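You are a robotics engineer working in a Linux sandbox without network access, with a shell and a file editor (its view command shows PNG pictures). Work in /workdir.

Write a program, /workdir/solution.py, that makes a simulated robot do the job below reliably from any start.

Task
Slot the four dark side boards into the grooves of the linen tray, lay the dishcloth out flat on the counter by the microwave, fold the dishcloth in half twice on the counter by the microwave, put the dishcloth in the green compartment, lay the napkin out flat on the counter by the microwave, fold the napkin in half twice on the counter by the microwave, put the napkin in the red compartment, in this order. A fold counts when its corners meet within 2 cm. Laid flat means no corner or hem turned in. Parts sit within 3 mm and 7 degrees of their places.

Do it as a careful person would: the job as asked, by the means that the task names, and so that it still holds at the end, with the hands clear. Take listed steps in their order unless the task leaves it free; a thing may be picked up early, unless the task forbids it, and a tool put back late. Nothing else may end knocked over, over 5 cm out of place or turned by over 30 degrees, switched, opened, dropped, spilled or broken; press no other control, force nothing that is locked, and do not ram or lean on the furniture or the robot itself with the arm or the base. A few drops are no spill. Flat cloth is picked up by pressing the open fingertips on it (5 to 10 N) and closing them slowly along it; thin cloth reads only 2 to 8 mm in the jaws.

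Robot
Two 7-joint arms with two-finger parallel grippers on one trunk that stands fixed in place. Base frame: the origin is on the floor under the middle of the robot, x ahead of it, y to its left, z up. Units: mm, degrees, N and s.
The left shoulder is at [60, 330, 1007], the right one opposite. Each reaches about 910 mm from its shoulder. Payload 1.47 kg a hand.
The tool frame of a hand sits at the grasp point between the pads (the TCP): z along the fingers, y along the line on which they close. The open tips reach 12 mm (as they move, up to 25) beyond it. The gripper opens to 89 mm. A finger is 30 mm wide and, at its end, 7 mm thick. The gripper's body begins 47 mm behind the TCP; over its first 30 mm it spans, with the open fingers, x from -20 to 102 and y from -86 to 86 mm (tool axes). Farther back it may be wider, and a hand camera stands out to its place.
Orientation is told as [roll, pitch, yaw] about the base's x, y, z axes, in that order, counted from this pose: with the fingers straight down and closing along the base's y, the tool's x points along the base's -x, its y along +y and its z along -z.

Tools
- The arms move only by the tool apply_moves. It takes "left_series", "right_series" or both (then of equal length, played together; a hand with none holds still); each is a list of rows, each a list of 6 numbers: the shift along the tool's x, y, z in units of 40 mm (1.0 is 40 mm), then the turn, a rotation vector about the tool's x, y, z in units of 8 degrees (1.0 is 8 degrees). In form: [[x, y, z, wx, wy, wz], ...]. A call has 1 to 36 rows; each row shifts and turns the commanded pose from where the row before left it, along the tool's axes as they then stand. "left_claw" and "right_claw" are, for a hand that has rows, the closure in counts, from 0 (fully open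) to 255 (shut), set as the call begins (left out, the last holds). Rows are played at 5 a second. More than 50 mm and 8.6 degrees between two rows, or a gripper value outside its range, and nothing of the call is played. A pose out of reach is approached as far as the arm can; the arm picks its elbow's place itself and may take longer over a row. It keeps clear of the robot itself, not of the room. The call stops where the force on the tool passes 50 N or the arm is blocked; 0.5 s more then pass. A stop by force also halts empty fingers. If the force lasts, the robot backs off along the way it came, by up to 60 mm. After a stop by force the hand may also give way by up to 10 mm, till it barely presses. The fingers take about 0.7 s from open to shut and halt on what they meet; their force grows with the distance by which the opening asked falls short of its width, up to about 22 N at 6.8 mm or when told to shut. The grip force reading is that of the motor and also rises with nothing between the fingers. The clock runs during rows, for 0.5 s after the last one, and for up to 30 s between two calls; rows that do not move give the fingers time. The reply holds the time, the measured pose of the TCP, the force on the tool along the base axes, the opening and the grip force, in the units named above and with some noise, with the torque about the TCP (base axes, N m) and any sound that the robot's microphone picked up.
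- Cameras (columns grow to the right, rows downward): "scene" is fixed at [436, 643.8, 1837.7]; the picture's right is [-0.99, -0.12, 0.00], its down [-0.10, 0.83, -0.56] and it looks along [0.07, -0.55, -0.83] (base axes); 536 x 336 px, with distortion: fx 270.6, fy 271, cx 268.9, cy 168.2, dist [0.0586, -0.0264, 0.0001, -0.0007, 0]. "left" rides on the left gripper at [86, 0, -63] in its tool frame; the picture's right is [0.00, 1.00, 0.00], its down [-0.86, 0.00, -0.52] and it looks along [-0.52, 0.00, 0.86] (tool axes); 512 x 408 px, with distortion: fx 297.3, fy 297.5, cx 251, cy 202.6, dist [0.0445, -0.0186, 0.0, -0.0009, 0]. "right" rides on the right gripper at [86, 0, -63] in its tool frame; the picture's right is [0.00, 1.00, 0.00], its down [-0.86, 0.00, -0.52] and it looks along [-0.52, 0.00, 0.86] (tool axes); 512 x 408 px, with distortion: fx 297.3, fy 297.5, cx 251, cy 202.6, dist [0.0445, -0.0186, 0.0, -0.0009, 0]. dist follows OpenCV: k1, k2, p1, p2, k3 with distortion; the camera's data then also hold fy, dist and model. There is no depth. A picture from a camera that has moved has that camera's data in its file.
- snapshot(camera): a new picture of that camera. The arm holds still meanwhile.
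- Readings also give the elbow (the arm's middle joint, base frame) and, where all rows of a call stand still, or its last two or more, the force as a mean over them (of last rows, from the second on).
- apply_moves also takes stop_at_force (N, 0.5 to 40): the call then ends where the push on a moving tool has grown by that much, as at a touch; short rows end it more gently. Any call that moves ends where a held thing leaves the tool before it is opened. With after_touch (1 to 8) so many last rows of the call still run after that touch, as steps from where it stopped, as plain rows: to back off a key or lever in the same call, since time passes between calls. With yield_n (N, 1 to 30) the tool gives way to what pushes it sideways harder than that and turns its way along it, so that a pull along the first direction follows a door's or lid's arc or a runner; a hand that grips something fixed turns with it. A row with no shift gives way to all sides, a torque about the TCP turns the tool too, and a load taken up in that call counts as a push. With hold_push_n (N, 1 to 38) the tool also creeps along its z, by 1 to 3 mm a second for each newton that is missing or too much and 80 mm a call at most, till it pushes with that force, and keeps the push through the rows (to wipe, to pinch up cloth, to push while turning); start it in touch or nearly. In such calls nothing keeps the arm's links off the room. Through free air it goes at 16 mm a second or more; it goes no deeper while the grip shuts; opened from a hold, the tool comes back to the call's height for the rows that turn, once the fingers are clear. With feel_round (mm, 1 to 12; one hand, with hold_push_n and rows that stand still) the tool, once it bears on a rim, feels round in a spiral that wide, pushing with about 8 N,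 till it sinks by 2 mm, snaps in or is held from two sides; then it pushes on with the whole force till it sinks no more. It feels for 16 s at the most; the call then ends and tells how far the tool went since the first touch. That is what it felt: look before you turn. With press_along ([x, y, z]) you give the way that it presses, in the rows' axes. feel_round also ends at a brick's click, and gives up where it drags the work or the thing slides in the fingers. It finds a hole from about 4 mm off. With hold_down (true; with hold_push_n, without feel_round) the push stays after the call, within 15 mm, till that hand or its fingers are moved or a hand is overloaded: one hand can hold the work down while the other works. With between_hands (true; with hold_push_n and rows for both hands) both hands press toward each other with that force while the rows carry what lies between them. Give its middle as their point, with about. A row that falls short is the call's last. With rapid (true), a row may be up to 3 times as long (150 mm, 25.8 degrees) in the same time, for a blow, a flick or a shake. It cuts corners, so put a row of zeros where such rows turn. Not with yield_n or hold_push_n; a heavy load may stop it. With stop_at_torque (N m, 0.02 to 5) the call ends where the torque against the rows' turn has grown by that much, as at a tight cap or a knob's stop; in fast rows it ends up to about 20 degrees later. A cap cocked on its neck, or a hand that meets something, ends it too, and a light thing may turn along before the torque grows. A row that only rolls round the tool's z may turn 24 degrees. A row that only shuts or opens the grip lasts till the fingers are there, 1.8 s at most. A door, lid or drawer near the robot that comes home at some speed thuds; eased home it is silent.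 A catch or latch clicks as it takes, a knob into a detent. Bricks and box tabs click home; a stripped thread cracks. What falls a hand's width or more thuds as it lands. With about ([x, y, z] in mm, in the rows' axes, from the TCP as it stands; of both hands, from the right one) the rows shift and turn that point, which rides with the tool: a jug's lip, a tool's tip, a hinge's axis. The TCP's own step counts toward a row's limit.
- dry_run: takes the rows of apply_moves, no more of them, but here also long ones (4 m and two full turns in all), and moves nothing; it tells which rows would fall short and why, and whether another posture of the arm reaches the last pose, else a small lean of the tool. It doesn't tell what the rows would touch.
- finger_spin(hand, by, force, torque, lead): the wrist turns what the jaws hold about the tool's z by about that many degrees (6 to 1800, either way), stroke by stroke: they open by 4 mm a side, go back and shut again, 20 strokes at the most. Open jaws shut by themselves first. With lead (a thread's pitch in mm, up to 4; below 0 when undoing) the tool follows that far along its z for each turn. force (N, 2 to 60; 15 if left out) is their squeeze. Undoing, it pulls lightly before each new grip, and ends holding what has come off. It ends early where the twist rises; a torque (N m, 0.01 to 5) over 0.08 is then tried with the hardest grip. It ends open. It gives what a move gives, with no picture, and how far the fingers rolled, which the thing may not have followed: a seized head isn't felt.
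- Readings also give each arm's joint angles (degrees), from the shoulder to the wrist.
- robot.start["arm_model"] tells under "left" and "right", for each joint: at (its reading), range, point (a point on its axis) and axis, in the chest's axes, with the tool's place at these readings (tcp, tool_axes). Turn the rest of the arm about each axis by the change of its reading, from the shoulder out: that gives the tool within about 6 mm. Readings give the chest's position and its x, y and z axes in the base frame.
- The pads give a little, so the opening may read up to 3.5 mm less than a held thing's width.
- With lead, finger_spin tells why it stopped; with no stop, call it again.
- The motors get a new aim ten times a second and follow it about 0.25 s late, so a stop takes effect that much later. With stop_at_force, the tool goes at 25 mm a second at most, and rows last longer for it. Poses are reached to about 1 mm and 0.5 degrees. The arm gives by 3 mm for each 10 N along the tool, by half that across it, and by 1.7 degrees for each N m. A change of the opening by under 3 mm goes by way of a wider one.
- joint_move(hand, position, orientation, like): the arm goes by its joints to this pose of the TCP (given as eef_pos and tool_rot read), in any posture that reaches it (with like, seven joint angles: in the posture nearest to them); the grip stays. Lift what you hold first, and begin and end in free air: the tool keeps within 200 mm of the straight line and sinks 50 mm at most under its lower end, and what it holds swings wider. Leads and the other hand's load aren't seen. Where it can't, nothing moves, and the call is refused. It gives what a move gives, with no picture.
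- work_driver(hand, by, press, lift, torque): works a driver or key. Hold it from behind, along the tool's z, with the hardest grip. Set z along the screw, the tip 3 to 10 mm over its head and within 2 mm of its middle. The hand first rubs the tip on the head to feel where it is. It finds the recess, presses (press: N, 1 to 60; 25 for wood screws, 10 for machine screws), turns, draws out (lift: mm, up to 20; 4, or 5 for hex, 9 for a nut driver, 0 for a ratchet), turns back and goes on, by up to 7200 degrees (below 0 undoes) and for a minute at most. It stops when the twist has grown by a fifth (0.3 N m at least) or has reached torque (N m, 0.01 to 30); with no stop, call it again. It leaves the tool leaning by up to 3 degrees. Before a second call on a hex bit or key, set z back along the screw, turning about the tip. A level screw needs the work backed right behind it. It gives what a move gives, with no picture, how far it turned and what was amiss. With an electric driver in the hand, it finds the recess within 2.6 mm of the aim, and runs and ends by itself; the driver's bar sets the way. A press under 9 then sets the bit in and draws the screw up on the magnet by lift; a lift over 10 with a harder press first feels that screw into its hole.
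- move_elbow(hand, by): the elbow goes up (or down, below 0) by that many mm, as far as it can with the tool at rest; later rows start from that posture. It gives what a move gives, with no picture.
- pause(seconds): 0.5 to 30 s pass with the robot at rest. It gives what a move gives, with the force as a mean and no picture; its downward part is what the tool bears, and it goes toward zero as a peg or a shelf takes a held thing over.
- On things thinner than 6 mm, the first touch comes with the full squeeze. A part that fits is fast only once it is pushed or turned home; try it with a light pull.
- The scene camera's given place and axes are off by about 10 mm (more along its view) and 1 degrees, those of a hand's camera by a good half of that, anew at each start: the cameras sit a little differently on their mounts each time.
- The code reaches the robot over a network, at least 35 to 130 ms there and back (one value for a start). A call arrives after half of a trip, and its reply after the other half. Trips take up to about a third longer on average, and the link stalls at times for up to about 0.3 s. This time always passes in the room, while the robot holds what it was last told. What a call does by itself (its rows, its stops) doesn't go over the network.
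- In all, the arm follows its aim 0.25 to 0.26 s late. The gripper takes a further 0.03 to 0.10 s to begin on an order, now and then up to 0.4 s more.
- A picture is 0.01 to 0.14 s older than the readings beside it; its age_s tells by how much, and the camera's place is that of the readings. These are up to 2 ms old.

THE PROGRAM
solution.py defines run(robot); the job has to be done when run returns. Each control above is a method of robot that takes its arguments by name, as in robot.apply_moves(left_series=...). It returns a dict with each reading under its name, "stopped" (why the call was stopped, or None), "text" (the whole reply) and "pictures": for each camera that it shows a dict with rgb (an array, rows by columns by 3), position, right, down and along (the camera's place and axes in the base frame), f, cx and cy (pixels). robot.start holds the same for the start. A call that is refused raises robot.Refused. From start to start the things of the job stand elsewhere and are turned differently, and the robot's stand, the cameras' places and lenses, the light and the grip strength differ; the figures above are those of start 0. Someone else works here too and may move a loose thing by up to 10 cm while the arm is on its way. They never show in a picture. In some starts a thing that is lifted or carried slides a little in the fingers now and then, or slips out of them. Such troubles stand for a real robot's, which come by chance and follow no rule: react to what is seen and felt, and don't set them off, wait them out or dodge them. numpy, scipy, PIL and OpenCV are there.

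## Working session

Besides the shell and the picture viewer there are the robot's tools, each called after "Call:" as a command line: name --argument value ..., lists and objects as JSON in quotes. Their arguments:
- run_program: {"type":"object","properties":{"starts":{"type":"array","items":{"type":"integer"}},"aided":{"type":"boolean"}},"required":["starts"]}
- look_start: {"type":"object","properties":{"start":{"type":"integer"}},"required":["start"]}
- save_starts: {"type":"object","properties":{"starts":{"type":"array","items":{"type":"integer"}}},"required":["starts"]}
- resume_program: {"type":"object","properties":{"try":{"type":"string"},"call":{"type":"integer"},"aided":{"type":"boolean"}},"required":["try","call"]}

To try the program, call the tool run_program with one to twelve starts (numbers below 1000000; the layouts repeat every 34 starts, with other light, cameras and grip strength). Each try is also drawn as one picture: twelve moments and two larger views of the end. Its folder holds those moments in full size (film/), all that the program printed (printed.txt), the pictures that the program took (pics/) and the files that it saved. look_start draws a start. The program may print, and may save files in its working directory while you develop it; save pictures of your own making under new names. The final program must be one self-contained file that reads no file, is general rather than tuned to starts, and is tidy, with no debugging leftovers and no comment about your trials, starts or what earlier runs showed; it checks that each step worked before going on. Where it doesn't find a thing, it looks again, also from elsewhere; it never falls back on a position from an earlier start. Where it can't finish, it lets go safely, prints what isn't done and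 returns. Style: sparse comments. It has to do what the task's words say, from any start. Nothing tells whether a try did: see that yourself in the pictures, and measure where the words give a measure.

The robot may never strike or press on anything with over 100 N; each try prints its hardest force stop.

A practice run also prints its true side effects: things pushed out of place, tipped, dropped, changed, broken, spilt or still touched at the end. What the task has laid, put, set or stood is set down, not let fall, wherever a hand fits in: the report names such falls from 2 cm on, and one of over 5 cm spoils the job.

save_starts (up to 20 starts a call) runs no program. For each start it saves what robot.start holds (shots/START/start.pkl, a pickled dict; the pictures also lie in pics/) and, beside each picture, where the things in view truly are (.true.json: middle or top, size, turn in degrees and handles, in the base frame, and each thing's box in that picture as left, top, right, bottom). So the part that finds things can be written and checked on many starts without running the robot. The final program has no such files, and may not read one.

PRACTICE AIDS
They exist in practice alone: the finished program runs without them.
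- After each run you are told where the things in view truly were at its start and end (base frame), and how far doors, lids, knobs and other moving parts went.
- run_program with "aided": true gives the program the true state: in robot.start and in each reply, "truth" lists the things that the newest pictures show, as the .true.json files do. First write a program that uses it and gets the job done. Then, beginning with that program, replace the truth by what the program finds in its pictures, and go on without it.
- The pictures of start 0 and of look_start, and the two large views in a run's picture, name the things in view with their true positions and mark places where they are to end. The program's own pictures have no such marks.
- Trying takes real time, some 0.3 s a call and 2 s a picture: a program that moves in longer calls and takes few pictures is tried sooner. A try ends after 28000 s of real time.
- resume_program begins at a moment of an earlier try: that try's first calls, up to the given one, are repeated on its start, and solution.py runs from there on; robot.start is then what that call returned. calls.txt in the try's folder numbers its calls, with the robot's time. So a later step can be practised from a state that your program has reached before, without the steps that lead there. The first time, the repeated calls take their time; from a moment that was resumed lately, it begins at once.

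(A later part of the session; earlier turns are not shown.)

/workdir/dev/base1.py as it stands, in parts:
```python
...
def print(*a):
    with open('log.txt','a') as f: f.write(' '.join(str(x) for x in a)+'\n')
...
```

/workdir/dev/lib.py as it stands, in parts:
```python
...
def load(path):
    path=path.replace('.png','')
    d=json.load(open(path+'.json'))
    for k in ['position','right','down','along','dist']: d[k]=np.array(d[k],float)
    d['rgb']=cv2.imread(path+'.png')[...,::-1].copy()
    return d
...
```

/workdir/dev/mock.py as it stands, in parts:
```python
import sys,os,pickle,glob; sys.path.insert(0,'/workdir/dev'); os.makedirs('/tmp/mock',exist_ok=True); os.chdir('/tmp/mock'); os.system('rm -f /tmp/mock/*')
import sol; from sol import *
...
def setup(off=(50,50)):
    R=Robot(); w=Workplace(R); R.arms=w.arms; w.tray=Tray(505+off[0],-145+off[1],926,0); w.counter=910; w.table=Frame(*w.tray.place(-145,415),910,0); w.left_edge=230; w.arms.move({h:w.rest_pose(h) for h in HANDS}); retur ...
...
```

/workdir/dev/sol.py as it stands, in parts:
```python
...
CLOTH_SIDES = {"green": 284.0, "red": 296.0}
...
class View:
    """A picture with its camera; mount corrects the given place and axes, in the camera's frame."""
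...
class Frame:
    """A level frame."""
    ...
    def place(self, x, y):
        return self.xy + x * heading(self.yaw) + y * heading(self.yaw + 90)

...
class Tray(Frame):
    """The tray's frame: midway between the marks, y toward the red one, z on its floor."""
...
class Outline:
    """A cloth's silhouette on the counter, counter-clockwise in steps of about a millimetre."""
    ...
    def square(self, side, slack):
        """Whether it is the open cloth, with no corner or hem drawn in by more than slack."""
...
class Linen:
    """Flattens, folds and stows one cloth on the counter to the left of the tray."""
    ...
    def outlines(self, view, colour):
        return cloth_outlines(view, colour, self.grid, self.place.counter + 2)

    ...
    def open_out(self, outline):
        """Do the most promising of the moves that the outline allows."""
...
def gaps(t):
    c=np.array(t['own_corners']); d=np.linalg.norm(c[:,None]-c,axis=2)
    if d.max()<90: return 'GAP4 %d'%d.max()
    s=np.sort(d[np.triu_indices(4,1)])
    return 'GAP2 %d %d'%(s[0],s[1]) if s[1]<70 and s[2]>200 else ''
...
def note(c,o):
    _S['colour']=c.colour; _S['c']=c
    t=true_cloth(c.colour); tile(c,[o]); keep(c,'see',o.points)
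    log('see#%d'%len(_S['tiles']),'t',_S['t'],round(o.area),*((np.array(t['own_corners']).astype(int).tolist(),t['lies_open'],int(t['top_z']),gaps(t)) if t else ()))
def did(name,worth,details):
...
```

```bash
cd /workdir; cat > dev/pol.py <<'P'
# pol.py runs : what the policy would do now
import sys; sys.path.insert(0,'/workdir/dev')
from mock import *
import collections,multiprocessing
def one(d):
  out=[]; c=None
  for f in sorted(glob.glob(d+'/k*.pkl')):
    k=pickle.load(open(f,'rb'))
    if k['kind']!='see' or not k['truth']: continue
    if c is None or c.colour!=k['colour']:
        R,w=setup(); t=k['tray']; w.table=Frame(*t['xy'],910,t['yaw']); w.tray=Tray(*w.table.place(145,-415),926,t['yaw']); c=Linen(w,k['colour']); n=0; start=dict(w.arms.aim)
    o=Outline(k['extra'],True); n+=1
    if k['folds'] or o.square(c.side,26): n=99
    if n>int(sys.argv[2]): continue
    tc=np.array(k['truth']['own_corners'])[:,:2]; v=View(k['picture'],k['mount'])
    c.neighbours=[p for x in CLOTH_SIDES.keys()-{c.colour} for p in c.outlines(v,x)]
    def name(d):
        e=np.linalg.norm(tc-d.xy,axis=1); return str(e.argmin()) if e.min()<22 else 'x'
    last=[]; sol.did=lambda a,wo,det: last.append((a,wo,det)); c.turned=[]; c.tried=[]; c.areas=c.areas[-1:]
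    try: c.open_out(o)
    except Exception as e: out.append(repr(e)); continue
    a,wo,det=last[-1]; nm=''.join(name(x) for x in det if hasattr(x,'xy'))
    tag=a[0].upper()+('+-'[det[2]<0] if a=='spread' else '')+nm+('!' if 'x' in nm or len(nm)==2 and (int(nm[0])-int(nm[1]))%2==0 else '')
    if n>1: out.append('%d:%d %s'%(k['tile'],100*k['truth']['lies_open'],tag))
    else: out.append('|')
  return d.split('/')[-1].replace('_start','/')+' '+' '.join(out)
ds=[d for r in sys.argv[1].split(',') for d in sorted(glob.glob(f'/workdir/runs/{r}_start*'))]
with multiprocessing.Pool(4) as p: print('\n'.join(p.map(one,ds)))
P
sed -i "s/'+-'\[det\[2\]<0\]/'+-'[int(det[2]<0)]/" dev/pol.py; nproc; time python3 dev/pol.py 043,045 4
```

```text
2
043/34 | 2:71 S-01 3:80 S-01 | 13:28 S-32 14:32 S-21 15:38 D2
043/35 | 2:59 Dx! 3:74 S-01 | 17:27 S-32 18:36 S-32
043/37 | 2:59 Dx! 3:55 D0 4:77 S-01 | 16:21 D1 17:28 S-21 18:35 S-21
043/39 | 2:59 S-0x! 3:63 D1 4:82 S-01
043/43 | 2:70 S-01 3:79 S-01 | 13:28 S-21 14:32 D2 15:49 S-32
043/48 | 2:59 D0 3:62 S-0x! 4:82 S-01
043/56 | 2:71 S-01 | 12:28 S-32 13:32 S-21
043/67 | 2:59 S-0x! 3:76 S-01 4:79 Dx! | 18:28 S-21 19:34 S-21 20:43 S-13!
045/15 | 2:59 D3 3:64 S-30 4:73 D2 | 18:32 S-32 19:33 S-21
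045/2 | 2:59 D0 3:62 S-0x! 4:38 D2 | 26:28 S-32
045/22 | 2:62 D0 3:71 S-01 4:53 S-23
045/26 | 2:69 S-30 | 13:28 S-32 14:33 S-32 15:37 S-2x!
045/34 | 2:65 S-30 | 13:28 S-32 14:32 S-21 15:37 S-21
045/35 | 2:59 D3 3:60 D3 4:55 Dx!
045/37 | 2:30 S-x3! 3:33 D1 4:37 D3
045/39 | 2:59 Dx! 3:60 S-1x! 4:71 S-01 | 18:28 S-32 19:32 D2 20:48 S-21
045/48 | 2:59 D0 3:63 S-01 | 15:28 S-32 16:32 S-21 17:49 S-2x!
045/56 | 2:72 S-01 3:76 S-01 | 14:28 S-32 15:32 S-32
045/67 | 2:60 Dx! 3:60 D1 4:73 S-01
045/7 | 2:71 S-01 | 14:21 D1 15:28 S-21 16:28 D2
real	0m11.380s
user	0m18.820s
sys	0m2.188s
```

```bash
cd /workdir && ls parts dev && wc -l parts/* && cat parts/a_core.py
```

```text
dev:
base0.py
base1.py
crop.py
cz.py
dbg.py
ed.py
f1.py
fk.py
fl.py
flatstat.py
h_linen_old.py
i_linen_037.py
i_linen_mid.py
irons.py
keep043
keep045
lg.sh
lib.py
mk.sh
mock.py
mont.py
pin.py
pk.py
pol.py
res.sh
scenes0.png
scenes1.png
scenes2.png
seq.py
show.sh
sol.py
story.py
sum.sh
summ.py
t_all.py
t_boards.py
t_cloth.py
t_e1.py
t_e10.py
t_e11.py
t_e12.py
t_e13.py
t_e14.py
t_e15.py
t_e16.py
t_e17.py
t_e2.py
t_e3.py
t_e4.py
t_e5.py
t_e6.py
t_e7.py
t_e8.py
t_e9.py
t_k1.py
tiles.py
v.png
var.sh

parts:
a_core.py
b_tray.py
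c_boardsee.py
d_clothsee.py
e_counter.py
f_survey.py
g_boards.py
h_fingers.py
i_linen.py
  251 parts/a_core.py
  102 parts/b_tray.py
   60 parts/c_boardsee.py
  158 parts/d_clothsee.py
   15 parts/e_counter.py
  113 parts/f_survey.py
  182 parts/g_boards.py
  242 parts/h_fingers.py
  304 parts/i_linen.py
 1427 total
"""Build the linen tray, then flatten, fold and stow the dishcloth and the napkin."""
import contextlib
import itertools

import cv2
import numpy as np
from scipy import ndimage
from scipy.optimize import least_squares
from scipy.spatial.transform import Rotation

HANDS = ("left", "right")
SIDE = {"left": 1, "right": -1}
OTHER = {"left": "right", "right": "left"}
FINGERS_DOWN = np.diag([-1.0, 1.0, -1.0])
OPEN = 88.7
TIP = 24.5
WRIST_BACK, WRIST_ASIDE, ARM_SPAN = 247.0, 76.0, 636.0

DISC_GAP, DISC_RADIUS, TRAY_FLOOR = 194.0, 30.0, 16.0
BOARD_LENGTH, BOARD_THICK, BOARD_HEIGHT, BOARD_TOP = 180.0, 6.0, 54.0, 59.0
TRAY_HALF = np.array([102.0, 203.0])
CLOTH_SIDES = {"green": 284.0, "red": 296.0}
CLOTH_SIDE, BITE, OVERHANG = 290.0, 33.0, 24.0
GROOVES = [(95, -98, 90), (95, 98, 90), (-2, 194, 0), (-2, -194, 0)]


class Failure(Exception):
    """A step that cannot be completed."""


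class Mishap(Exception):
    """A move that went wrong and can be tried again."""


def unit(v):
    return np.asarray(v, float) / max(np.linalg.norm(v), 1e-9)


def heading(degrees):
    return np.array([np.cos(np.radians(degrees)), np.sin(np.radians(degrees))])


def bearing(v):
    return np.degrees(np.arctan2(v[1], v[0]))


def nearest(angle, to, period=360):
    return to + (angle - to + period / 2) % period - period / 2


def pose(xy, z, yaw, lean=(0, 0)):
    """TCP place, unwrapped yaw, and the level direction in which the fingers lean (degrees)."""
    return np.array([xy[0], xy[1], z, yaw, lean[0], lean[1]], float)


def shifted(p, xy=(0, 0), z=0.0):
    return p + pose(xy, z, 0)


def lean_matrix(lean):
    return Rotation.from_rotvec([lean[1], -lean[0], 0], degrees=True).as_matrix()


def axes(p):
    return lean_matrix(p[4:]) @ Rotation.from_euler("z", p[3], degrees=True).as_matrix() @ FINGERS_DOWN


def pose_of(place, frame, near_yaw):
    z = frame[:, 2]
    lean = np.degrees(np.arctan2(np.hypot(z[0], z[1]), -z[2])) * unit(z[:2])
    spin = lean_matrix(lean).T @ frame @ FINGERS_DOWN
    return pose(place, place[2], nearest(bearing(spin[:, 0]), near_yaw), lean)


def row_between(a, b):
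    frame = axes(a)
    turn = Rotation.from_matrix(frame.T @ axes(b)).as_rotvec(degrees=True)
    return np.r_[frame.T @ (b[:3] - a[:3]) / 40, turn / 8].tolist()


class View:
    """A picture with its camera; mount corrects the given place and axes, in the camera's frame."""

    def __init__(self, picture, mount=(0,) * 6):
        self.picture = picture
        self.rgb = picture["rgb"]
        given = Rotation.from_matrix(np.array([picture[k] for k in ("right", "down", "along")]).T)
        self.origin = np.array(picture["position"]) + given.apply(mount[:3])
        self.frame = (given * Rotation.from_rotvec(mount[3:], degrees=True)).as_matrix()
        self.lens = np.array([[picture["f"], 0, picture["cx"]],
                              [0, picture.get("fy", picture["f"]), picture["cy"]], [0, 0, 1]])
        self.dist = np.array(picture.get("dist", np.zeros(5)), float)

    def rays(self, pixels):
        flat = cv2.undistortPoints(np.asarray(pixels, float).reshape(-1, 1, 2), self.lens, self.dist)[:, 0]
        return np.c_[flat, np.ones(len(flat))] @ self.frame.T

    def on_level(self, pixels, z):
        rays = self.rays(pixels)
        return self.origin[:2] + rays[:, :2] * ((z - self.origin[2]) / np.minimum(rays[:, 2:], -1e-3))

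    def project(self, points):
        local = (np.asarray(points, float) - self.origin) @ self.frame
        depth = np.maximum(local[..., 2], 1e-3)
        x, y = local[..., 0] / depth, local[..., 1] / depth
        r = np.minimum(x * x + y * y, 2.0)
        k1, k2, p1, p2, k3 = self.dist
        gain = 1 + r * (k1 + r * (k2 + r * k3))
        x, y = np.clip(x, -3, 3), np.clip(y, -3, 3)
        u = x * gain + 2 * p1 * x * y + p2 * (r + 2 * x * x)
        v = y * gain + 2 * p2 * x * y + p1 * (r + 2 * y * y)
        return np.stack([u, v], -1) * np.diag(self.lens)[:2] + self.lens[:2, 2]

    def sample(self, image, xy, z, outside=0):
        """Values of an image at the level places xy (rows by columns by 2)."""
        pixels = self.project(np.dstack([xy, np.broadcast_to(z, xy.shape[:2])])).astype(np.float32)
        return cv2.remap(image, pixels, None, cv2.INTER_LINEAR, borderValue=outside)

    def tints(self):
        """Log ratios of red and of blue to green."""
        light = np.log(cv2.GaussianBlur(self.rgb.astype(np.float32), (0, 0), 0.6) + 6)
        return light[..., 0] - light[..., 1], light[..., 2] - light[..., 1]


class Arms:
    """Moves the hands through absolute poses and keeps the latest readings."""

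    def __init__(self, robot):
        self.robot = robot
        self.reading = robot.start
        self.mount = {hand: np.zeros(6) for hand in HANDS}
        chest = np.array(robot.start["chest position"])
        self.shoulder = {hand: chest + robot.start["arm_model"][hand]["point"][0] for hand in HANDS}
        self.aim = {hand: self.measured(hand) for hand in HANDS}
        self.opening = {hand: self.width(hand) for hand in HANDS}

    def measured(self, hand):
        place = self.reading[hand + "_eef_pos"]
        turn = Rotation.from_euler("xyz", self.reading[hand + "_tool_rot"], degrees=True)
        wound = SIDE[hand] * (self.reading[hand + "_joint angles"][6] + 180)
        return pose_of(place, turn.as_matrix() @ FINGERS_DOWN, bearing(self.outward(hand, place)) + wound)

    def width(self, hand):
        return self.reading[hand + "_grip_width"]

    def force(self, hand):
        return np.array(self.reading[hand + "_force"])

    def span(self, hand, p):
        """Distance from the shoulder to the wrist that the pose needs."""
        z = axes(p)[:, 2]
        arm = p[:3] - WRIST_BACK * z - self.shoulder[hand]
        return np.hypot(arm @ z, np.linalg.norm(arm - (arm @ z) * z) - WRIST_ASIDE)

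    def outward(self, hand, xy):
        return unit(xy[:2] - self.shoulder[hand][:2])

    def reaching(self, hand, p, way=None, most=65):
        """The pose with the least added lean that brings it within reach."""
        if self.span(hand, p) <= ARM_SPAN:
            return p
        way = self.outward(hand, p) if way is None else way
        options = [p + pose((0, 0), 0, 0, way * lean) for lean in range(most + 1)]
        return min(options, key=lambda q: max(self.span(hand, q), ARM_SPAN))

    def move(self, paths, step=100, turn=22, grip=None, rest=0, **options):
        """Play the hands' waypoints together; returns why it stopped early, or None."""
        paths = {hand: [self.reaching(hand, p) for p in np.atleast_2d(path)] for hand, path in paths.items()}
        tracks = {hand: [self.aim[hand]] for hand in paths}
        for leg in range(max(map(len, paths.values()))):
            goals = {hand: path[min(leg, len(path) - 1)] for hand, path in paths.items()}
            gaps = np.array([goals[hand] - tracks[hand][-1] for hand in paths])
            shift = np.linalg.norm(gaps[:, :3], axis=1).max() / (step[leg] if np.ndim(step) else step)
            swing = (np.abs(gaps[:, 3]) + np.linalg.norm(gaps[:, 4:], axis=1)).max() / turn
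            count = int(np.ceil(max(shift, swing, 0.5)))
            for hand in paths:
                tracks[hand] += list(np.linspace(tracks[hand][-1], goals[hand], count + 1)[1:])
        for hand, track in tracks.items():
            track += [track[-1]] * rest
            if grip is not None:
                self.opening[hand] = grip
                options[hand + "_claw"] = int(np.clip(round(255 * (1 - grip / OPEN)), 0, 255))
        done, rows = 0, len(track) - 1
        while done < rows:
            parts = {hand: [self.aim[hand]] + track[done + 1:done + 37] for hand, track in tracks.items()}
            stopped = self.play(parts, options)
            if not stopped:
                done += 36
            elif "left the tool" in stopped and all(self.opening[hand] for hand in parts):
                done += max(1, np.argmin(sum(np.linalg.norm(part[1:] - self.aim[hand], axis=1)
                                             for hand, part in parts.items())))
            else:
                return stopped
        return None

    def play(self, tracks, options):
        series = {hand + "_series": [row_between(a, b) for a, b in zip(track, track[1:])]
                  for hand, track in tracks.items()}
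        rows = np.concatenate(list(series.values()))
        if np.linalg.norm(rows[:, :3], axis=1).max() > 1.24 or np.linalg.norm(rows[:, 3:], axis=1).max() > 1.06:
            series["rapid"] = True
        self.reading = self.robot.apply_moves(**series, **options)
        stopped = self.reading["stopped"]
        for hand, track in tracks.items():
            short = np.linalg.norm(self.measured(hand) - track[-1]) > 12 + 1.2 * np.linalg.norm(self.force(hand))
            if short and not stopped: say(self, hand, "SHORT %s" % track[-1].round().tolist())  #D
            self.aim[hand] = self.measured(hand) if short or stopped else track[-1]
        if stopped and "as was asked" not in stopped: log("STOP", self.reading["clock"], stopped)  #D
        return stopped

    def grip(self, hands, opening, rest=0):
        return self.move({hand: self.aim[hand] for hand in hands}, grip=opening, rest=rest)

    def untwist(self, hand):
        """Bring an elbow that has wandered sideways back over the arm."""
        joints = self.reading[hand + "_joint angles"]
        if abs(joints[2]) > 30 or joints[5] < 0:
            with contextlib.suppress(self.robot.Refused):
                self.reading = self.robot.joint_move(
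                    hand=hand, position=self.reading[hand + "_eef_pos"], orientation=self.reading[hand + "_tool_rot"],
                    like=[0, 0, 0, 90, 0, 90, joints[6]])
                self.aim[hand] = self.measured(hand)
            say(self, hand, "untwisted %s" % [round(q) for q in joints])  #D

    def settle(self, hand, goal, point, within=0.3):
        """Nudge the hand until a point that rides with it is level with where the goal would put it."""
        local = axes(goal).T @ (point - goal[:3])
        for _ in range(4):
            now = self.measured(hand)
            gap = (point - now[:3] - axes(now) @ local)[:2]
            if np.linalg.norm(gap) < within:
                break
            self.move({hand: shifted(self.aim[hand], gap)})

    def look(self, camera):
        return dbg_look(self, camera)  #D
        return View(self.robot.snapshot(camera=camera)["pictures"][camera], self.mount[camera])

    def viewpoint(self, hand, target, distance, yaw, lean, right=0.0, down=-0.15):
        """A reachable pose that shows the target above the fingers in the hand's picture."""
        start = View(self.robot.start["pictures"][hand])
        turn = Rotation.from_euler("xyz", self.robot.start[hand + "_tool_rot"], degrees=True)
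        tool = turn.as_matrix() @ FINGERS_DOWN
        sight = tool.T @ (start.origin - self.robot.start[hand + "_eef_pos"]
                          + distance * start.frame @ unit([right, down, 1]))
        options = []
        for extra in range(0, 41, 2):
            p = pose((0, 0), 0, yaw, lean + extra * self.outward(hand, target))
            p[:3] = target - axes(p) @ sight
            options.append(p)
        return min(options, key=lambda q: max(self.span(hand, q), ARM_SPAN - 15))
```

```bash
cd /workdir && cat parts/h_fingers.py
```

```text
def shortening(gape):
    """How far the fingertips draw back as they open."""
    return 0.00236 * np.maximum(gape - 16, 0) ** 2


class Pinch:
    """A hand's hold on cloth: where the pads meet, the way they close, and how far the hand follows meanwhile."""

    def __init__(self, hand, xy, way, gape, sweep=0.0):
        self.hand, self.xy, self.way, self.gape, self.sweep = hand, xy, way, gape, sweep
        self.yaw = None

    @classmethod
    def of_hem(cls, hand, tip, way, across):
        """Beside the point tip; way is square to the hem and across runs along it."""
        return cls(hand, tip + BITE * way + 9 * across, way, BITE + 11, BITE / 2 + 5)

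    def raised(self, rise):
        return pose(self.xy, rise, self.yaw)


class Line:
    """A line of the cloth that both hands hold; at each of its ends, the cloth lies toward that end's body."""

    def __init__(self, pinches, ends, bodies, length=None):
        self.pinches, self.ends, self.bodies = pinches, ends, bodies
        self.length = length or np.linalg.norm(ends[0] - ends[1])
        self.sense = np.sign(cross(bodies[0] + bodies[1], ends[0] - ends[1]))

    def left(self, way):
        return self.sense * heading(bearing(way) + 90)

    def twist(self, body, way):
        """How far a hand turns till its end lies toward way, without the arms crossing."""
        swing = nearest(bearing(self.left(way)), 90) - nearest(bearing(self.ends[0] - self.ends[1]), 90)
        return nearest(bearing(way) - bearing(body), swing)

    def lifted(self, stages):
        return {p.hand: [shifted(p.raised(rise), along * body) for along, rise in stages]
                for p, body in zip(self.pinches, self.bodies)}

    def swung(self, base, way, low, high):
        """Waypoints that turn the line about its middle on the way to base, so that it stays taut."""
        start, end = self.lifted([(0, low)]), self.paths(base, way, [(0, high)])
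        chords = [(p["left"][0] - p["right"][0])[:2] for p in (start, end)]
        paths = {hand: np.linspace(start[hand][0], end[hand][0], 5) for hand in HANDS}
        turned = heading(np.linspace(*(nearest(bearing(chord), 90) for chord in chords), 5)).T
        bulge = turned * np.linspace(*np.linalg.norm(chords, axis=1), 5)[:, None] - np.linspace(*chords, 5)
        for hand in HANDS:
            paths[hand][:, :2] += SIDE[hand] * bulge / 2
        return paths

    def paths(self, base, way, stages):
        """Waypoints for stages, each the hands' distance from base toward way and their rise."""
        paths = {}
        for p, end, body in zip(self.pinches, self.ends, self.bodies):
            twist = self.twist(body, way)
            aside = (self.length / 2 - abs(cross(body, p.xy - end))) * SIDE[p.hand] * self.left(way)
            paths[p.hand] = [pose(base + (along + (p.xy - end) @ body) * way + aside, rise, p.yaw + twist) for along, rise in stages]
        return paths


class Clamp:
    """Both hands' flat hold on the ends of a hem: for each, how deep it is and how far from the left end."""

    CANT = 45.0

    def __init__(self, depths, insets):
        self.depths, self.insets = depths, insets

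    @staticmethod
    def tips(hand, xy, rise, way, lean, cant=CANT, gape=0):
        """The pads' plane leans toward way, the wrist is canted outward in it, and the lower pad's corner is at xy."""
        square = pose(xy, rise, bearing(way) + 90 * SIDE[hand], lean * way)
        frame = axes(square) @ Rotation.from_euler("y", cant, degrees=True).as_matrix()
        middle = square[:3] + frame @ [15, -SIDE[hand] * gape / 2, shortening(gape)]
        return pose_of(middle - [0, 0, 15 * frame[2, 0]], frame, square[3])

    def paths(self, corner, way, stages):
        """Waypoints for stages, each a shift toward way, a rise and a lean."""
        left = heading(bearing(way) + 90)
        return {hand: [self.tips(hand, corner + (self.depths[hand] + along) * way - self.insets[hand] * left, rise, way, lean)
                       for along, rise, lean in stages] for hand in HANDS}


class Fingers:
    """Works on cloth with poses that give the fingertips' place and their rise over the counter."""

    HULL = np.array([(x, y * share, z) for share in (-1, -0.5, 0, 0.5, 1) for x, y, z in
                     [(-20, 80, -47), (20, 80, -47), (-20, 80, -77), (20, 80, -77), (60, 25, -47), (102, 25, -47),
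                      (105, 25, -77), (-40, 40, -105), (-42, 42, -140), (-45, 45, -180), (-15, 40, 0), (15, 40, 0)]])

    def __init__(self, place):
        self.place, self.arms = place, place.arms

    def tcp(self, hand, tips, way=None):
        p = upright = shifted(tips, z=self.place.counter + TIP)
        spare = max(0, int(60 - np.linalg.norm(tips[4:])))
        for _ in range(3):
            p = np.r_[upright[:4], self.arms.reaching(hand, np.r_[p[:4], tips[4:]], way, spare)[4:]]
            frame = axes(p)
            p = shifted(p, -TIP * frame[:2, 2], 15 * abs(frame[2, 0]) - TIP * (1 + frame[2, 2]))
        return p

    def straddling(self, pinch):
        """The open fingertips' pose, level on both sides of the hem; None if the hand can't get there."""
        hand, tray = pinch.hand, self.place.tray
        tips = shifted(pinch.raised(0), -pinch.sweep * pinch.way)
        p = self.tcp(hand, tips, heading(nearest(pinch.yaw, bearing(self.arms.outward(hand, tips)), 180)))
        hull = p[:3] + self.HULL @ axes(p).T
        room = hull[:, 2] - self.place.counter - BOARD_TOP * (np.abs(tray.local(hull[:, :2])) < TRAY_HALF + 6).all(1)
        return np.r_[tips[:4], p[4:]] if room.min() > 6 and self.arms.span(hand, p) < ARM_SPAN + 3 else None

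    def wind(self, pinch, goal, twist):
        """Choose the wrist's turn so that it can twist on the way to goal; returns how awkward that is."""
        strains, square = {}, bearing(pinch.way)
        for skew, turns in itertools.product((0, 20, -20), np.arange(-630, 631, 180)):
            pinch.way, pinch.yaw = heading(square + skew), square + skew + turns
            ends = SIDE[pinch.hand] * np.array([pinch.yaw + turn - bearing(self.arms.outward(pinch.hand, xy))
                                                for turn, xy in ((0, pinch.xy), (twist, goal))])
            start = self.straddling(pinch) if np.abs(ends - 180).max() < 168 else None
            strains[skew, turns] = (np.inf if start is None else
                                    abs(ends.mean() - 205) + 8 * np.linalg.norm(start[4:]) + 7 * abs(skew))
        skew, turns = min(strains, key=strains.get)
        pinch.way, pinch.yaw = heading(square + skew), square + skew + turns
        return strains[skew, turns]

    def easiest(self, pinches, goal, twist):
        strains = [self.wind(pinch, goal, twist) for pinch in pinches]
        return pinches[np.argmin(strains)] if min(strains) < np.inf else None

    def can_lay(self, line, base, way):
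        return all(self.wind(p, base + 115 * SIDE[p.hand] * line.left(way), line.twist(body, way)) < np.inf
                   for p, body in zip(line.pinches, line.bodies))

    def move(self, paths, **options):
        paths = {hand: [self.tcp(hand, p) for p in np.atleast_2d(path)] for hand, path in paths.items()}
        stopped = self.arms.move(paths, **options)
        if stopped:
            raise Mishap(stopped)

    def carry(self, paths, step=20, turn=8, **options):
        self.move(paths, step=step, turn=turn, **options)
        if not all(map(self.holds, paths)):
            raise Mishap("the cloth slipped out")

    def pinch(self, pinches, press=10):
        """Press both fingertips down, and sweep the cloth up to the inner one with the outer one."""
        arms = self.arms
        for p in pinches:
            outer = p.xy - (p.sweep + p.gape / 2) * p.way
            p.xy = p.xy + p.way * next((d for d in range(30) if self.place.inland(outer + d * p.way) > 4), 0)
        starts = {p.hand: self.straddling(p) for p in pinches}
        if any(p is None for p in starts.values()):
            raise Mishap("out of reach")
        gapes = np.linspace(pinches[0].gape, 0, 5)
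        shortened = shortening(gapes)
        self.move({hand: [shifted(p, z=110), shifted(p, z=25)] for hand, p in starts.items()},
                  step=[90, 35], grip=gapes[0], rest=1)
        arms.aim.update({hand: arms.measured(hand) for hand in starts})
        self.move({hand: shifted(p, z=-shortened[0] - 2) for hand, p in starts.items()}, step=8)
        for gape, growth in zip(gapes[1:], -np.diff(shortened)):
            for _ in range(6 if gape == gapes[1] else 2 if gape > 20 else 0):
                tilts = {p.hand: 1.2 * self.rocks(p) for p in pinches}
                if not any(tilts.values()) and min(arms.force(hand)[2] for hand in starts) > 0.65 * press:
                    break
                arms.move({p.hand: self.bearing_down(p, press, 0, tilts[p.hand]) for p in pinches})
            arms.move({p.hand: shifted(self.bearing_down(p, press, p.sweep / 5, 0), z=growth) for p in pinches}, grip=gape)
        for hand in starts: say(arms, hand, "shut")  #D
        if not all(map(self.holds, starts)):
            raise Mishap("the pinch came up empty")

    def rocks(self, pinch):
        """Whether the inner fingertip bears nearly all of the push."""
        arms, hand = self.arms, pinch.hand
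        force = arms.force(hand)
        moment = 1000 * np.array(arms.reading[hand + "_moment"]) - np.cross(TIP * axes(arms.aim[hand])[:, 2], force)
        return force[2] > 3 and cross(moment, pinch.way) > 0.22 * force[2] * (arms.width(hand) + 7)

    def bearing_down(self, pinch, press, sweep, tilt):
        """The hand's next pose: nearer to the wanted push, and with the outer fingertip tilted down."""
        aim = self.arms.aim[pinch.hand]
        rise = (0.25 if sweep else 0.5) * (self.arms.force(pinch.hand)[2] - press) - 0.2 * tilt
        place = aim[:3] + np.r_[(sweep - np.radians(tilt) * TIP) * pinch.way, rise]
        return pose_of(place, lean_matrix(tilt * pinch.way) @ axes(aim), aim[3])

    def scoop(self, corner, way, overhangs, insets):
        """From both sides, slide a finger under a hem that overhangs the counter's edge, turn it up, and shut on it."""
        left = heading(bearing(way) + 90)

        def go(gape, *stages, **options):
            """A stage is a shift ahead and aside, a rise, a lean, and both hands' cants."""
            self.move({hand: [Clamp.tips(hand, corner + ahead * way + (aside * SIDE[hand] - insets[hand]) * left,
                                         rise, way, lean, cants[index], gape) for ahead, aside, rise, lean, cants in stages]
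                       for index, hand in enumerate(HANDS)}, grip=gape, **options)

        flat, steep = (65, 58), (Clamp.CANT, Clamp.CANT)
        go(70, (0, 110, 170, 10, (45, 20)), (0, 80, 70, 25, (65, 36)), (-12, 50, 0, 70, flat), (-4, 42, -32, 70, flat),
           (-4, 0, -32, 70, flat), step=[70, 45, 30, 17, 14], turn=16)
        watch(self, "under")  #D
        go(70, (-6, 0, -22, 70, flat), (-12, 0, -12, 70, flat), (-11, 0, -4, 70, flat), (-3, 0, -3, 66, flat),
           (-2, 0, 1, 50, (65, 53)), step=7, turn=10)
        watch(self, "raised")  #D
        go(44, (-2, 0, 2, 30, (65, 45)), (-2, 0, 2, 30, steep), step=8, turn=10)
        for gape in (26, 12, 0):
            go(gape, (-2, 0, 2, 30, steep))
        watch(self, "shut")  #D
        if not all(map(self.holds, HANDS)):
            go(30, (-12, 0, -3, 26, steep), (-20, 30, 25, 22, steep), (-20, 50, 120, 10, steep), step=30)
            raise Mishap("the hem was missed")
        return Clamp({hand: overhangs[hand] - 3 for hand in HANDS}, insets)

    def pat(self, corner, out):
        """Pat the cloth down with the left fingertips, step by step outward to its corner."""
        yaw = nearest(bearing(out) + 90, 190, 180)
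        self.move({"left": [pose(corner - 60 * out, rise, yaw) for rise in (70, 16)]}, step=[70, 20], grip=0, rest=1)
        self.arms.aim["left"] = self.arms.measured("left")
        path = [pose(corner + (along + ahead) * out, rise, yaw)
                for along in range(-60, 0, 8) for ahead, rise in ((0, 16), (0, 0), (0, 0), (3, 16))]
        self.move({"left": path + [shifted(path[-1], z=54)]}, step=30)

    def splay(self, corner, out):
        """Hold the cloth down with one left fingertip, and open the other outward over its corner."""
        arms = self.arms
        tips = pose(corner - 66 * out, 0, nearest(bearing(out) + 90, 190, 180), 2.5 * out)
        self.move({"left": [shifted(tips, z=rise) for rise in (70, 16)]}, step=[70, 20], grip=8, rest=1)
        arms.aim["left"] = arms.measured("left")
        self.move({"left": tips}, step=8)
        for gape in range(19, 75, 11):
            rise = 0.25 * (arms.force("left")[2] - 8) + shortening(gape - 11) - shortening(gape)
            arms.move({"left": shifted(arms.aim["left"], 5.5 * out, rise)}, grip=gape)
        arms.move({"left": shifted(arms.aim["left"], z=75)}, step=30)

    def holds(self, hand):
        return 1 < self.arms.width(hand) < 25

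    def let_go(self, hands, opening=OPEN):
        arms = self.arms
        arms.grip(hands, opening, rest=1)
        arms.move({hand: [shifted(arms.aim[hand], z=z) for z in (30, 110)] for hand in hands}, step=[15, 45])
```

```bash
cd /workdir && cat parts/i_linen.py
```

```text
class Linen:
    """Flattens, folds and stows one cloth on the counter to the left of the tray."""

    def __init__(self, place, colour):
        self.place, self.arms, self.colour = place, place.arms, colour
        self.fingers = Fingers(place)
        self.table = place.table
        self.middle = self.table.place(170, 0)
        self.ahead, self.left = heading(self.table.yaw), heading(self.table.yaw + 90)
        self.grid = level_grid(self.table.xy, self.table.yaw, np.arange(-75.0, 545), np.arange(-255.0, 285))
        self.tried, self.laid, self.areas, self.neighbours = [], [], [], []
        self.side = CLOTH_SIDES[colour]
        self.lane = max(self.table.local(self.arms.shoulder["left"][:2])[1] - 35, -35)
        self.folds, self.smoothings, self.turned = 0, 0, []

    def outlines(self, view, colour):
        return cloth_outlines(view, colour, self.grid, self.place.counter + 2)

    def see(self):
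        for x, y in ((120, self.lane - 35) if self.folds else (225, 0), (355, 55), (185, -85), (185, 125), (335, -85)):
            view = self.place.overlook(self.table.place(x, y))
            outline = next(iter(self.outlines(view, self.colour)), None)
            if outline and outline.whole:
                self.neighbours = [patch for other in CLOTH_SIDES.keys() - {self.colour} for patch in self.outlines(view, other)]
                note(self, outline)  #D
                return outline
        raise Failure("it was not found")

    def spot(self, x, y):
        """A corner of the square where the cloth is to lie; x and y are signs."""
        return self.middle + CLOTH_SIDE / 2 * (x * self.ahead + y * self.left)

    def open_out(self, outline):
        """Do the most promising of the moves that the outline allows."""
        self.areas.append(outline.area / CLOTH_SIDE ** 2)
        self.recall(outline)
        options = sorted(self.options(outline), key=lambda option: -option[0])
        self.turned, self.smoothings = [], 0
        for worth, action, details in options:
            did(action.__name__, worth, details)  #D
            before = self.tried
            self.tried = before[-4:] + [corner.xy for corner in details if isinstance(corner, Corner)]
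            if action(*details):
                return
            self.tried = before
        raise Failure("it lies out of reach")

    def recall(self, outline):
        """Trust the corners that still lie where a hand laid them, however they look now."""
        laid, self.laid = self.laid, []
        for xy, score in laid:
            corner = min(outline.corners, key=lambda corner: np.linalg.norm(corner.xy - xy))
            if np.linalg.norm(corner.xy - xy) < 40:
                corner.score = max(corner.score, 0.7 * score)
                self.laid.append((corner.xy, 0.7 * score))
        outline.corners.sort(key=lambda corner: -corner.score)

    def options(self, outline):
        def fresh(corner):
            repeats = sum(np.linalg.norm(corner.xy - xy) < 15 for xy in self.tried)
            crowded = any(patch.depth(corner.xy) > -25 for patch in self.neighbours)
            return (corner.score + 0.05) * 0.3 ** (repeats + 2 * crowded)

        doubled = self.stuck(4) and self.areas[-1] < 0.6 or any(outline.oblong(self.side / 2, self.side / n) for n in (1, 2))
        pair = [outline.corner_at(*where) for where in self.turned]
        if pair and all(pair):
            yield 9, self.spread, (*pair, -1)
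        for corner in outline.corners:
            out = unit(corner.xy - outline.centre) - 0.7 * corner.inward + (self.middle - outline.centre) / 150
            x, y = np.sign(out @ self.ahead - 0.6), np.sign(out @ self.left)
            gain = (self.spot(x, y) - corner.xy) @ unit(x * self.ahead + y * self.left)
            gain = np.clip((gain * (1.5 - min(*corner.runs, 70) / 70) - 20) / 60, 0, 1)
            yield (0.3 if self.stuck(1) else 0.6) * fresh(corner) * gain, self.drag, (corner, x, y)
            yield 0.02 * fresh(corner), self.drag, (corner, -y, x)
            if doubled:
                yield 3 + fresh(corner), self.shake_out, (corner,)
        for right, left in itertools.permutations(outline.corners[:7], 2):
            chord = left.xy - right.xy
            if not (175 < np.linalg.norm(chord) < self.side + 15 and -3 < bearing(chord) - self.table.yaw < 165):
                continue
            hems = outline.hem(left, right), outline.hem(right, left)
            body = hems[0] - hems[1] if max(hems) > 0.3 else cross(right.inward + left.inward, chord)
            exposed = np.clip(min(left.runs + right.runs) / 40, 0.3, 1)
            worth = min(fresh(left), fresh(right)) * exposed * outline.adjacent(left, right) * (1 + 0.3 * max(hems))
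            yield worth * (0.35 if body > 0 else 1.5), self.spread, (left, right, np.sign(body))

    def stuck(self, moves):
        """Whether so many moves have opened the cloth no further."""
        return len(self.areas) > moves and max(self.areas[-moves:]) < max(self.areas[:-moves]) + 0.03

    def drag(self, corner, x, y):
        """Draw one corner low over the counter to its place."""
        out = unit(x * self.ahead + y * self.left)
        twist = np.clip(nearest(bearing(-out) - bearing(corner.inward), 0), -130, 130)
        goal = self.spot(x, y) - 36 * out
        pinch = self.fingers.easiest([Pinch.of_hem("left", corner.xy, *corner.hems(sense)) for sense in (1, -1)], goal, twist)
        if not pinch:
            return False
        self.fingers.pinch([pinch], 9)
        start, end = pinch.raised(0), pose(goal, 16, pinch.yaw + twist)
        rise = min(55, np.linalg.norm(goal - pinch.xy) / 4)
        self.fingers.carry({"left": [shifted(0.8 * start + 0.2 * end, z=rise), shifted(end, -20 * out, rise / 5), end]}, 30, 14)
        self.fingers.let_go(["left"])
        self.laid.append((self.spot(x, y), corner.score))
        return True

    def shake_out(self, corner):
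        """Lift the top layer alone till the rest falls open, and trail it down again."""
        over, goal = self.table.place(60, 30), self.spot(0.9, -0.6)
        pinch = self.fingers.easiest([Pinch("left", corner.xy + 42 * corner.inward, corner.hems(sense)[0], 36)
                                      for sense in (1, -1)], goal, 0)
        if not pinch:
            return False
        self.fingers.pinch([pinch], 5)
        stages = [(pinch.xy, 120), (over, 370), (0.7 * over + 0.3 * goal, 240), (goal, 16)]
        self.fingers.carry({"left": [pose(xy, rise, pinch.yaw) for xy, rise in stages]}, 30)
        self.fingers.let_go(["left"])
        self.areas = []
        return True

    def spread(self, left, right, sign):
        """Hold one side taut, and draw the cloth in over the counter's edge; a near side is only turned to the right."""
        base, way = (self.table.place(140, 15), heading(self.table.yaw + 108)) if sign > 0 else (self.middle, -self.ahead)
        corners = dict(zip(HANDS, (left, right)))
        bodies = [corner.hems(sign * SIDE[hand])[1] for hand, corner in corners.items()]
        for flips in itertools.product((sign, -sign), repeat=2):
            pinches = [Pinch.of_hem(hand, corners[hand].xy, *corners[hand].hems(flip * SIDE[hand]))
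                       for hand, flip in zip(HANDS, flips)]
            line = Line(pinches, [left.xy, right.xy], bodies, self.side + 4)
            if line.sense == sign and self.fingers.can_lay(line, base, way):
                break
        else:
            return False
        if flips != (sign, sign): log("NOTE flips", *flips)  #D
        self.fingers.pinch(line.pinches, 8)
        if sign > 0:
            self.fingers.carry(line.swung(base - 20 * self.ahead, way, 80, 260), 30, 12)
            self.fingers.carry(line.paths(base, way, [(-59, 120), (-136, 14)]), 25)
        else:
            self.fingers.carry(line.swung(base + 111 * way, way, 80, 290), 30, 12)
            self.fingers.carry(line.paths(base, way, [(196, 285), (196, 280), (196, 210), (81, 180), (-69, 95), (-136, 14)]),
                               [25, 2, 20, 25, 25, 20])
        self.fingers.let_go(HANDS, 26)
        ends = {hand: base - 136 * way + self.side / 2 * SIDE[hand] * line.left(way) for hand in HANDS}
        self.laid = [(ends[hand], corners[hand].score) for hand in HANDS]
        self.turned = [(ends[hand], SIDE[hand] * line.left(way), -way) for hand in HANDS if sign > 0]
        return True

    def smooth(self, outline):
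        """Flatten the far corners, where the pinches left their ridges, and any corner that is drawn in."""
        self.smoothings += 1
        done = False
        for corner in outline.full_corners() if self.smoothings < 4 else ():
            x, y = np.sign(self.table.local(corner) - self.table.local(outline.centre))
            ridged = x > 0 and self.smoothings == 1
            if ridged or outline.depth(corner) < -9:
                out = unit(x * self.ahead + (2.2 if ridged else 1) * y * self.left)
                did("iron", outline.depth(corner), [corner, bearing(out)])  #D
                (self.fingers.splay if _S.get("splay") else self.fingers.pat)(corner - 5 * ridged * self.ahead, out)
                done = True
        return done

    def first_fold(self, outline):
        """Pinch up the middles of the side hems, let both halves hang, and trail them down together."""
        near, far = outline.end(self.ahead), outline.end(-self.ahead)[::-1]
        ends = [outline.nearest(a + (self.side / 2 - 4) * unit(b - a)) for a, b in zip(near, far)]
        across = unit(ends[0] - ends[1])
        body, way = heading(bearing(across) - 90), -self.left
        line = Line([Pinch(hand, end - 18 * SIDE[hand] * across, body, 40) for hand, end in zip(HANDS, ends)], ends, [body] * 2)
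        log("  ends", np.array(ends))  #D
        centre = self.table.place(line.length / 2 - 16, self.lane - 75)
        if abs(nearest(bearing(body) - self.table.yaw, 0)) > 25 or not self.fingers.can_lay(line, centre, way):
            return False
        self.fingers.pinch(line.pinches, 8)
        self.fingers.carry(line.lifted([(0, 60), (0, 165)]), 25)
        self.fingers.carry(line.swung(centre - 160 * way, way, 165, 165), 25, 12)
        self.fingers.carry(line.paths(centre, way, [(-160, 157), (-145, 140), (-45, 112), (5, 80), (40, 40), (55, 15)]),
                           [2] + [18] * 5)
        self.fingers.let_go(HANDS, 45)
        self.part()
        self.folds = 1
        return True

    def press_crease(self, outline):
        """Lay the standing crease over at both ends, which draws the top layer level with the lower one."""
        x, y = self.table.local(outline.points).T
        paths = {}
        for hand, station in (("left", x.max() - 22), ("right", max(x.min() + 22, 17))):
            crease = y[np.abs(x - station) < 10].min()
            paths[hand] = [pose(self.table.place(station, crease + aside), rise, self.table.yaw + 180 * SIDE[hand])
                           for aside, rise in ((16, 170), (16, 70), (16, 14), (6, 11), (-2, 6), (-5, -0.5))]
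        self.fingers.move({"left": paths["left"][0]}, grip=0)
        self.fingers.move(paths, step=[90, 50, 20, 5, 5, 3], grip=0, rest=2)
        for hand in HANDS: say(self.arms, hand, "crease")  #D
        self.fingers.move({hand: shifted(path[-1], z=100) for hand, path in paths.items()}, step=35)
        self.part()

    def part(self):
        arms = self.arms
        across = unit((arms.aim["left"] - arms.aim["right"])[:2])
        arms.move({hand: shifted(arms.aim[hand], 50 * SIDE[hand] * across, 40) for hand in HANDS})
        arms.move({"right": self.place.rest_pose("right")})

    def take_hem(self, outline):
        """Push the folded cloth out over the edge, and grip all layers at both ends of its near hem."""
        for pushes in range(4):
            x, y = self.table.local(outline.points).T
            hem = y[x < max(x.min(), 0) + 25]
            insets = {"left": 18, "right": max(np.ptp(hem) - 14, 122)}
            overhangs = {}
            for hand, inset in insets.items():
                spine = x[np.abs(hem.max() - inset - y) < 15]
                unseen = self.side / self.folds - 5 * self.folds - spine.max() if spine.min() < -5 else -99
                overhangs[hand] = max(1 - spine.min(), min(unseen, 12 - spine.min()))
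                log("  hem", hand, float(hem.max()), float(inset), float(1 - spine.min()), float(unseen))  #D
            if min(overhangs.values()) > (13 if self.folds == 1 else OVERHANG - 7) or pushes == 3:
                overhangs = {hand: np.clip(length, 13, 38) for hand, length in overhangs.items()}
                return self.fingers.scoop(self.table.place(0, hem.max()), self.ahead, overhangs, insets)
            self.push_out(outline, OVERHANG - np.mean(list(overhangs.values())))
            outline = self.see()

    def push_out(self, outline, distance):
        back = np.mean(outline.end(-self.ahead), axis=0)
        start, end = (pose(back + along * self.ahead, 3 - shortening(OPEN), self.table.yaw + 180) for along in (27, 14 - distance))
        self.fingers.move({"left": [shifted(start, z=70), start, end, shifted(end, 8 * self.ahead), shifted(end, 15 * self.ahead, 80)]},
                          step=[70, 20, 8, 8, 30], grip=OPEN)

    def second_fold(self, clamp):
        """Draw the strip's lower half in over the edge, and bring the held end back over it."""
        corner, way = self.table.place(32, self.lane), self.ahead
        stages = [(-110, 120, 15), (-165, 225, 0), (-165, 220, 0), (-125, 135, 0), (-20, 95, -6),
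                  (self.side - 100, 110, -6), (75, 75, -4)]
        self.fingers.carry(clamp.paths(corner, way, stages), [25, 25, 2, 20, 20, 20, 18], rest=1)
        watch(self.fingers, "trailed")  #D
        patches = self.outlines(self.arms.look("left"), self.colour)
        if patches:
            points = np.concatenate([patch.points for patch in patches])
            left, right = (bounding_corner(points, -way, side * self.left) for side in (1, -1))
            mid(self, "l", left, left - corner); mid(self, "r", right, right - corner); tile(self, patches, [left, right]); keep(self, "mid")  #D
            if np.linalg.norm(left - corner) < 50:
                corner = left
                if abs((left - right) @ way) < 30:
                    way = heading(bearing(left - right) - 90)
        self.fingers.carry(clamp.paths(corner + 2 * self.left, way, [(38, 46, 27), (4, 18, 36)]), 15, rest=1)
        self.unclamp(way)
        self.folds = 2

    def unclamp(self, way):
        arms = self.arms
        watch(self.fingers, "laid")  #D
        arms.grip(HANDS, 26)
        arms.move({hand: [shifted(arms.aim[hand], -back * way, up) for back, up in ((20, 10), (25, 35), (0, 120))]
                   for hand in HANDS}, step=[8, 12, 40])
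        self.part()

    def stow(self, clamp):
        """Carry the folded cloth by all four hems, and trail it down into its compartment."""
        arms, tray = self.arms, self.place.tray
        way = heading(tray.yaw)
        corner = tray.mark(self.colour) - 66 * way + (self.side / 4 - 2) * heading(tray.yaw + 90)
        self.fingers.carry(clamp.paths(arms.aim["left"][:2] + clamp.insets["left"] * self.left, self.ahead, [(40, 190, 0)]))
        stages = np.array([(40, 215, 0), (105, 160, 0), (105, 152, 0), (105, 110, 6), (80, 96, 12), (35, 62, 18), (5, 34, 20)])
        self.fingers.carry(clamp.paths(corner, way, stages + (0, TRAY_FLOOR, 0)), [25, 20, 2] + [15] * 4)
        self.unclamp(way)

    def recover(self):
        """Lay down whatever is still held, and clear the hands."""
        arms = self.arms
        arms.aim = {hand: arms.measured(hand) for hand in HANDS}
        holding = [hand for hand in HANDS if self.fingers.holds(hand) and arms.aim[hand][2] > self.place.counter + 75]
        idle = [hand for hand in HANDS if hand not in holding and arms.aim[hand][2] < self.place.counter + 200]
        if idle:
            self.fingers.let_go(idle, 70)
        if len(holding) == 1:
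            arms.move({OTHER[holding[0]]: self.place.rest_pose(OTHER[holding[0]])}, step=45)
        if holding:
            shift = self.spot(-0.6, -0.2) - np.mean([arms.aim[hand][:2] for hand in holding], axis=0)
            arms.move({hand: [pose(arms.aim[hand][:2] + shift + along * self.ahead, self.place.counter + rise, arms.aim[hand][3], arms.aim[hand][4:])
                              for along, rise in ((60, 220), (0, 50))] for hand in holding}, step=25)
            self.fingers.let_go(holding, 70)
        self.part()

    def put_away(self):
        for _ in range(20):
            outline = self.see()
            if self.folds and not outline.oblong(self.side / 2, self.side / self.folds):
                self.folds, self.areas = 0, []
            try:
                if self.folds == 2:
                    self.place.relocate_tray("right", 1)
                    self.stow(self.take_hem(outline))
                    return
                if self.folds == 1:
                    self.press_crease(outline)
                    self.second_fold(self.take_hem(self.see()))
                elif not (outline.square(self.side, 26) and self.smooth(outline)
                          or outline.square(self.side, 15) and self.first_fold(outline)):
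                    self.open_out(outline)
            except Mishap as mishap:
                log("MISHAP", mishap)  #D
                self.recover()
        raise Failure("it could not be laid flat and folded")
```

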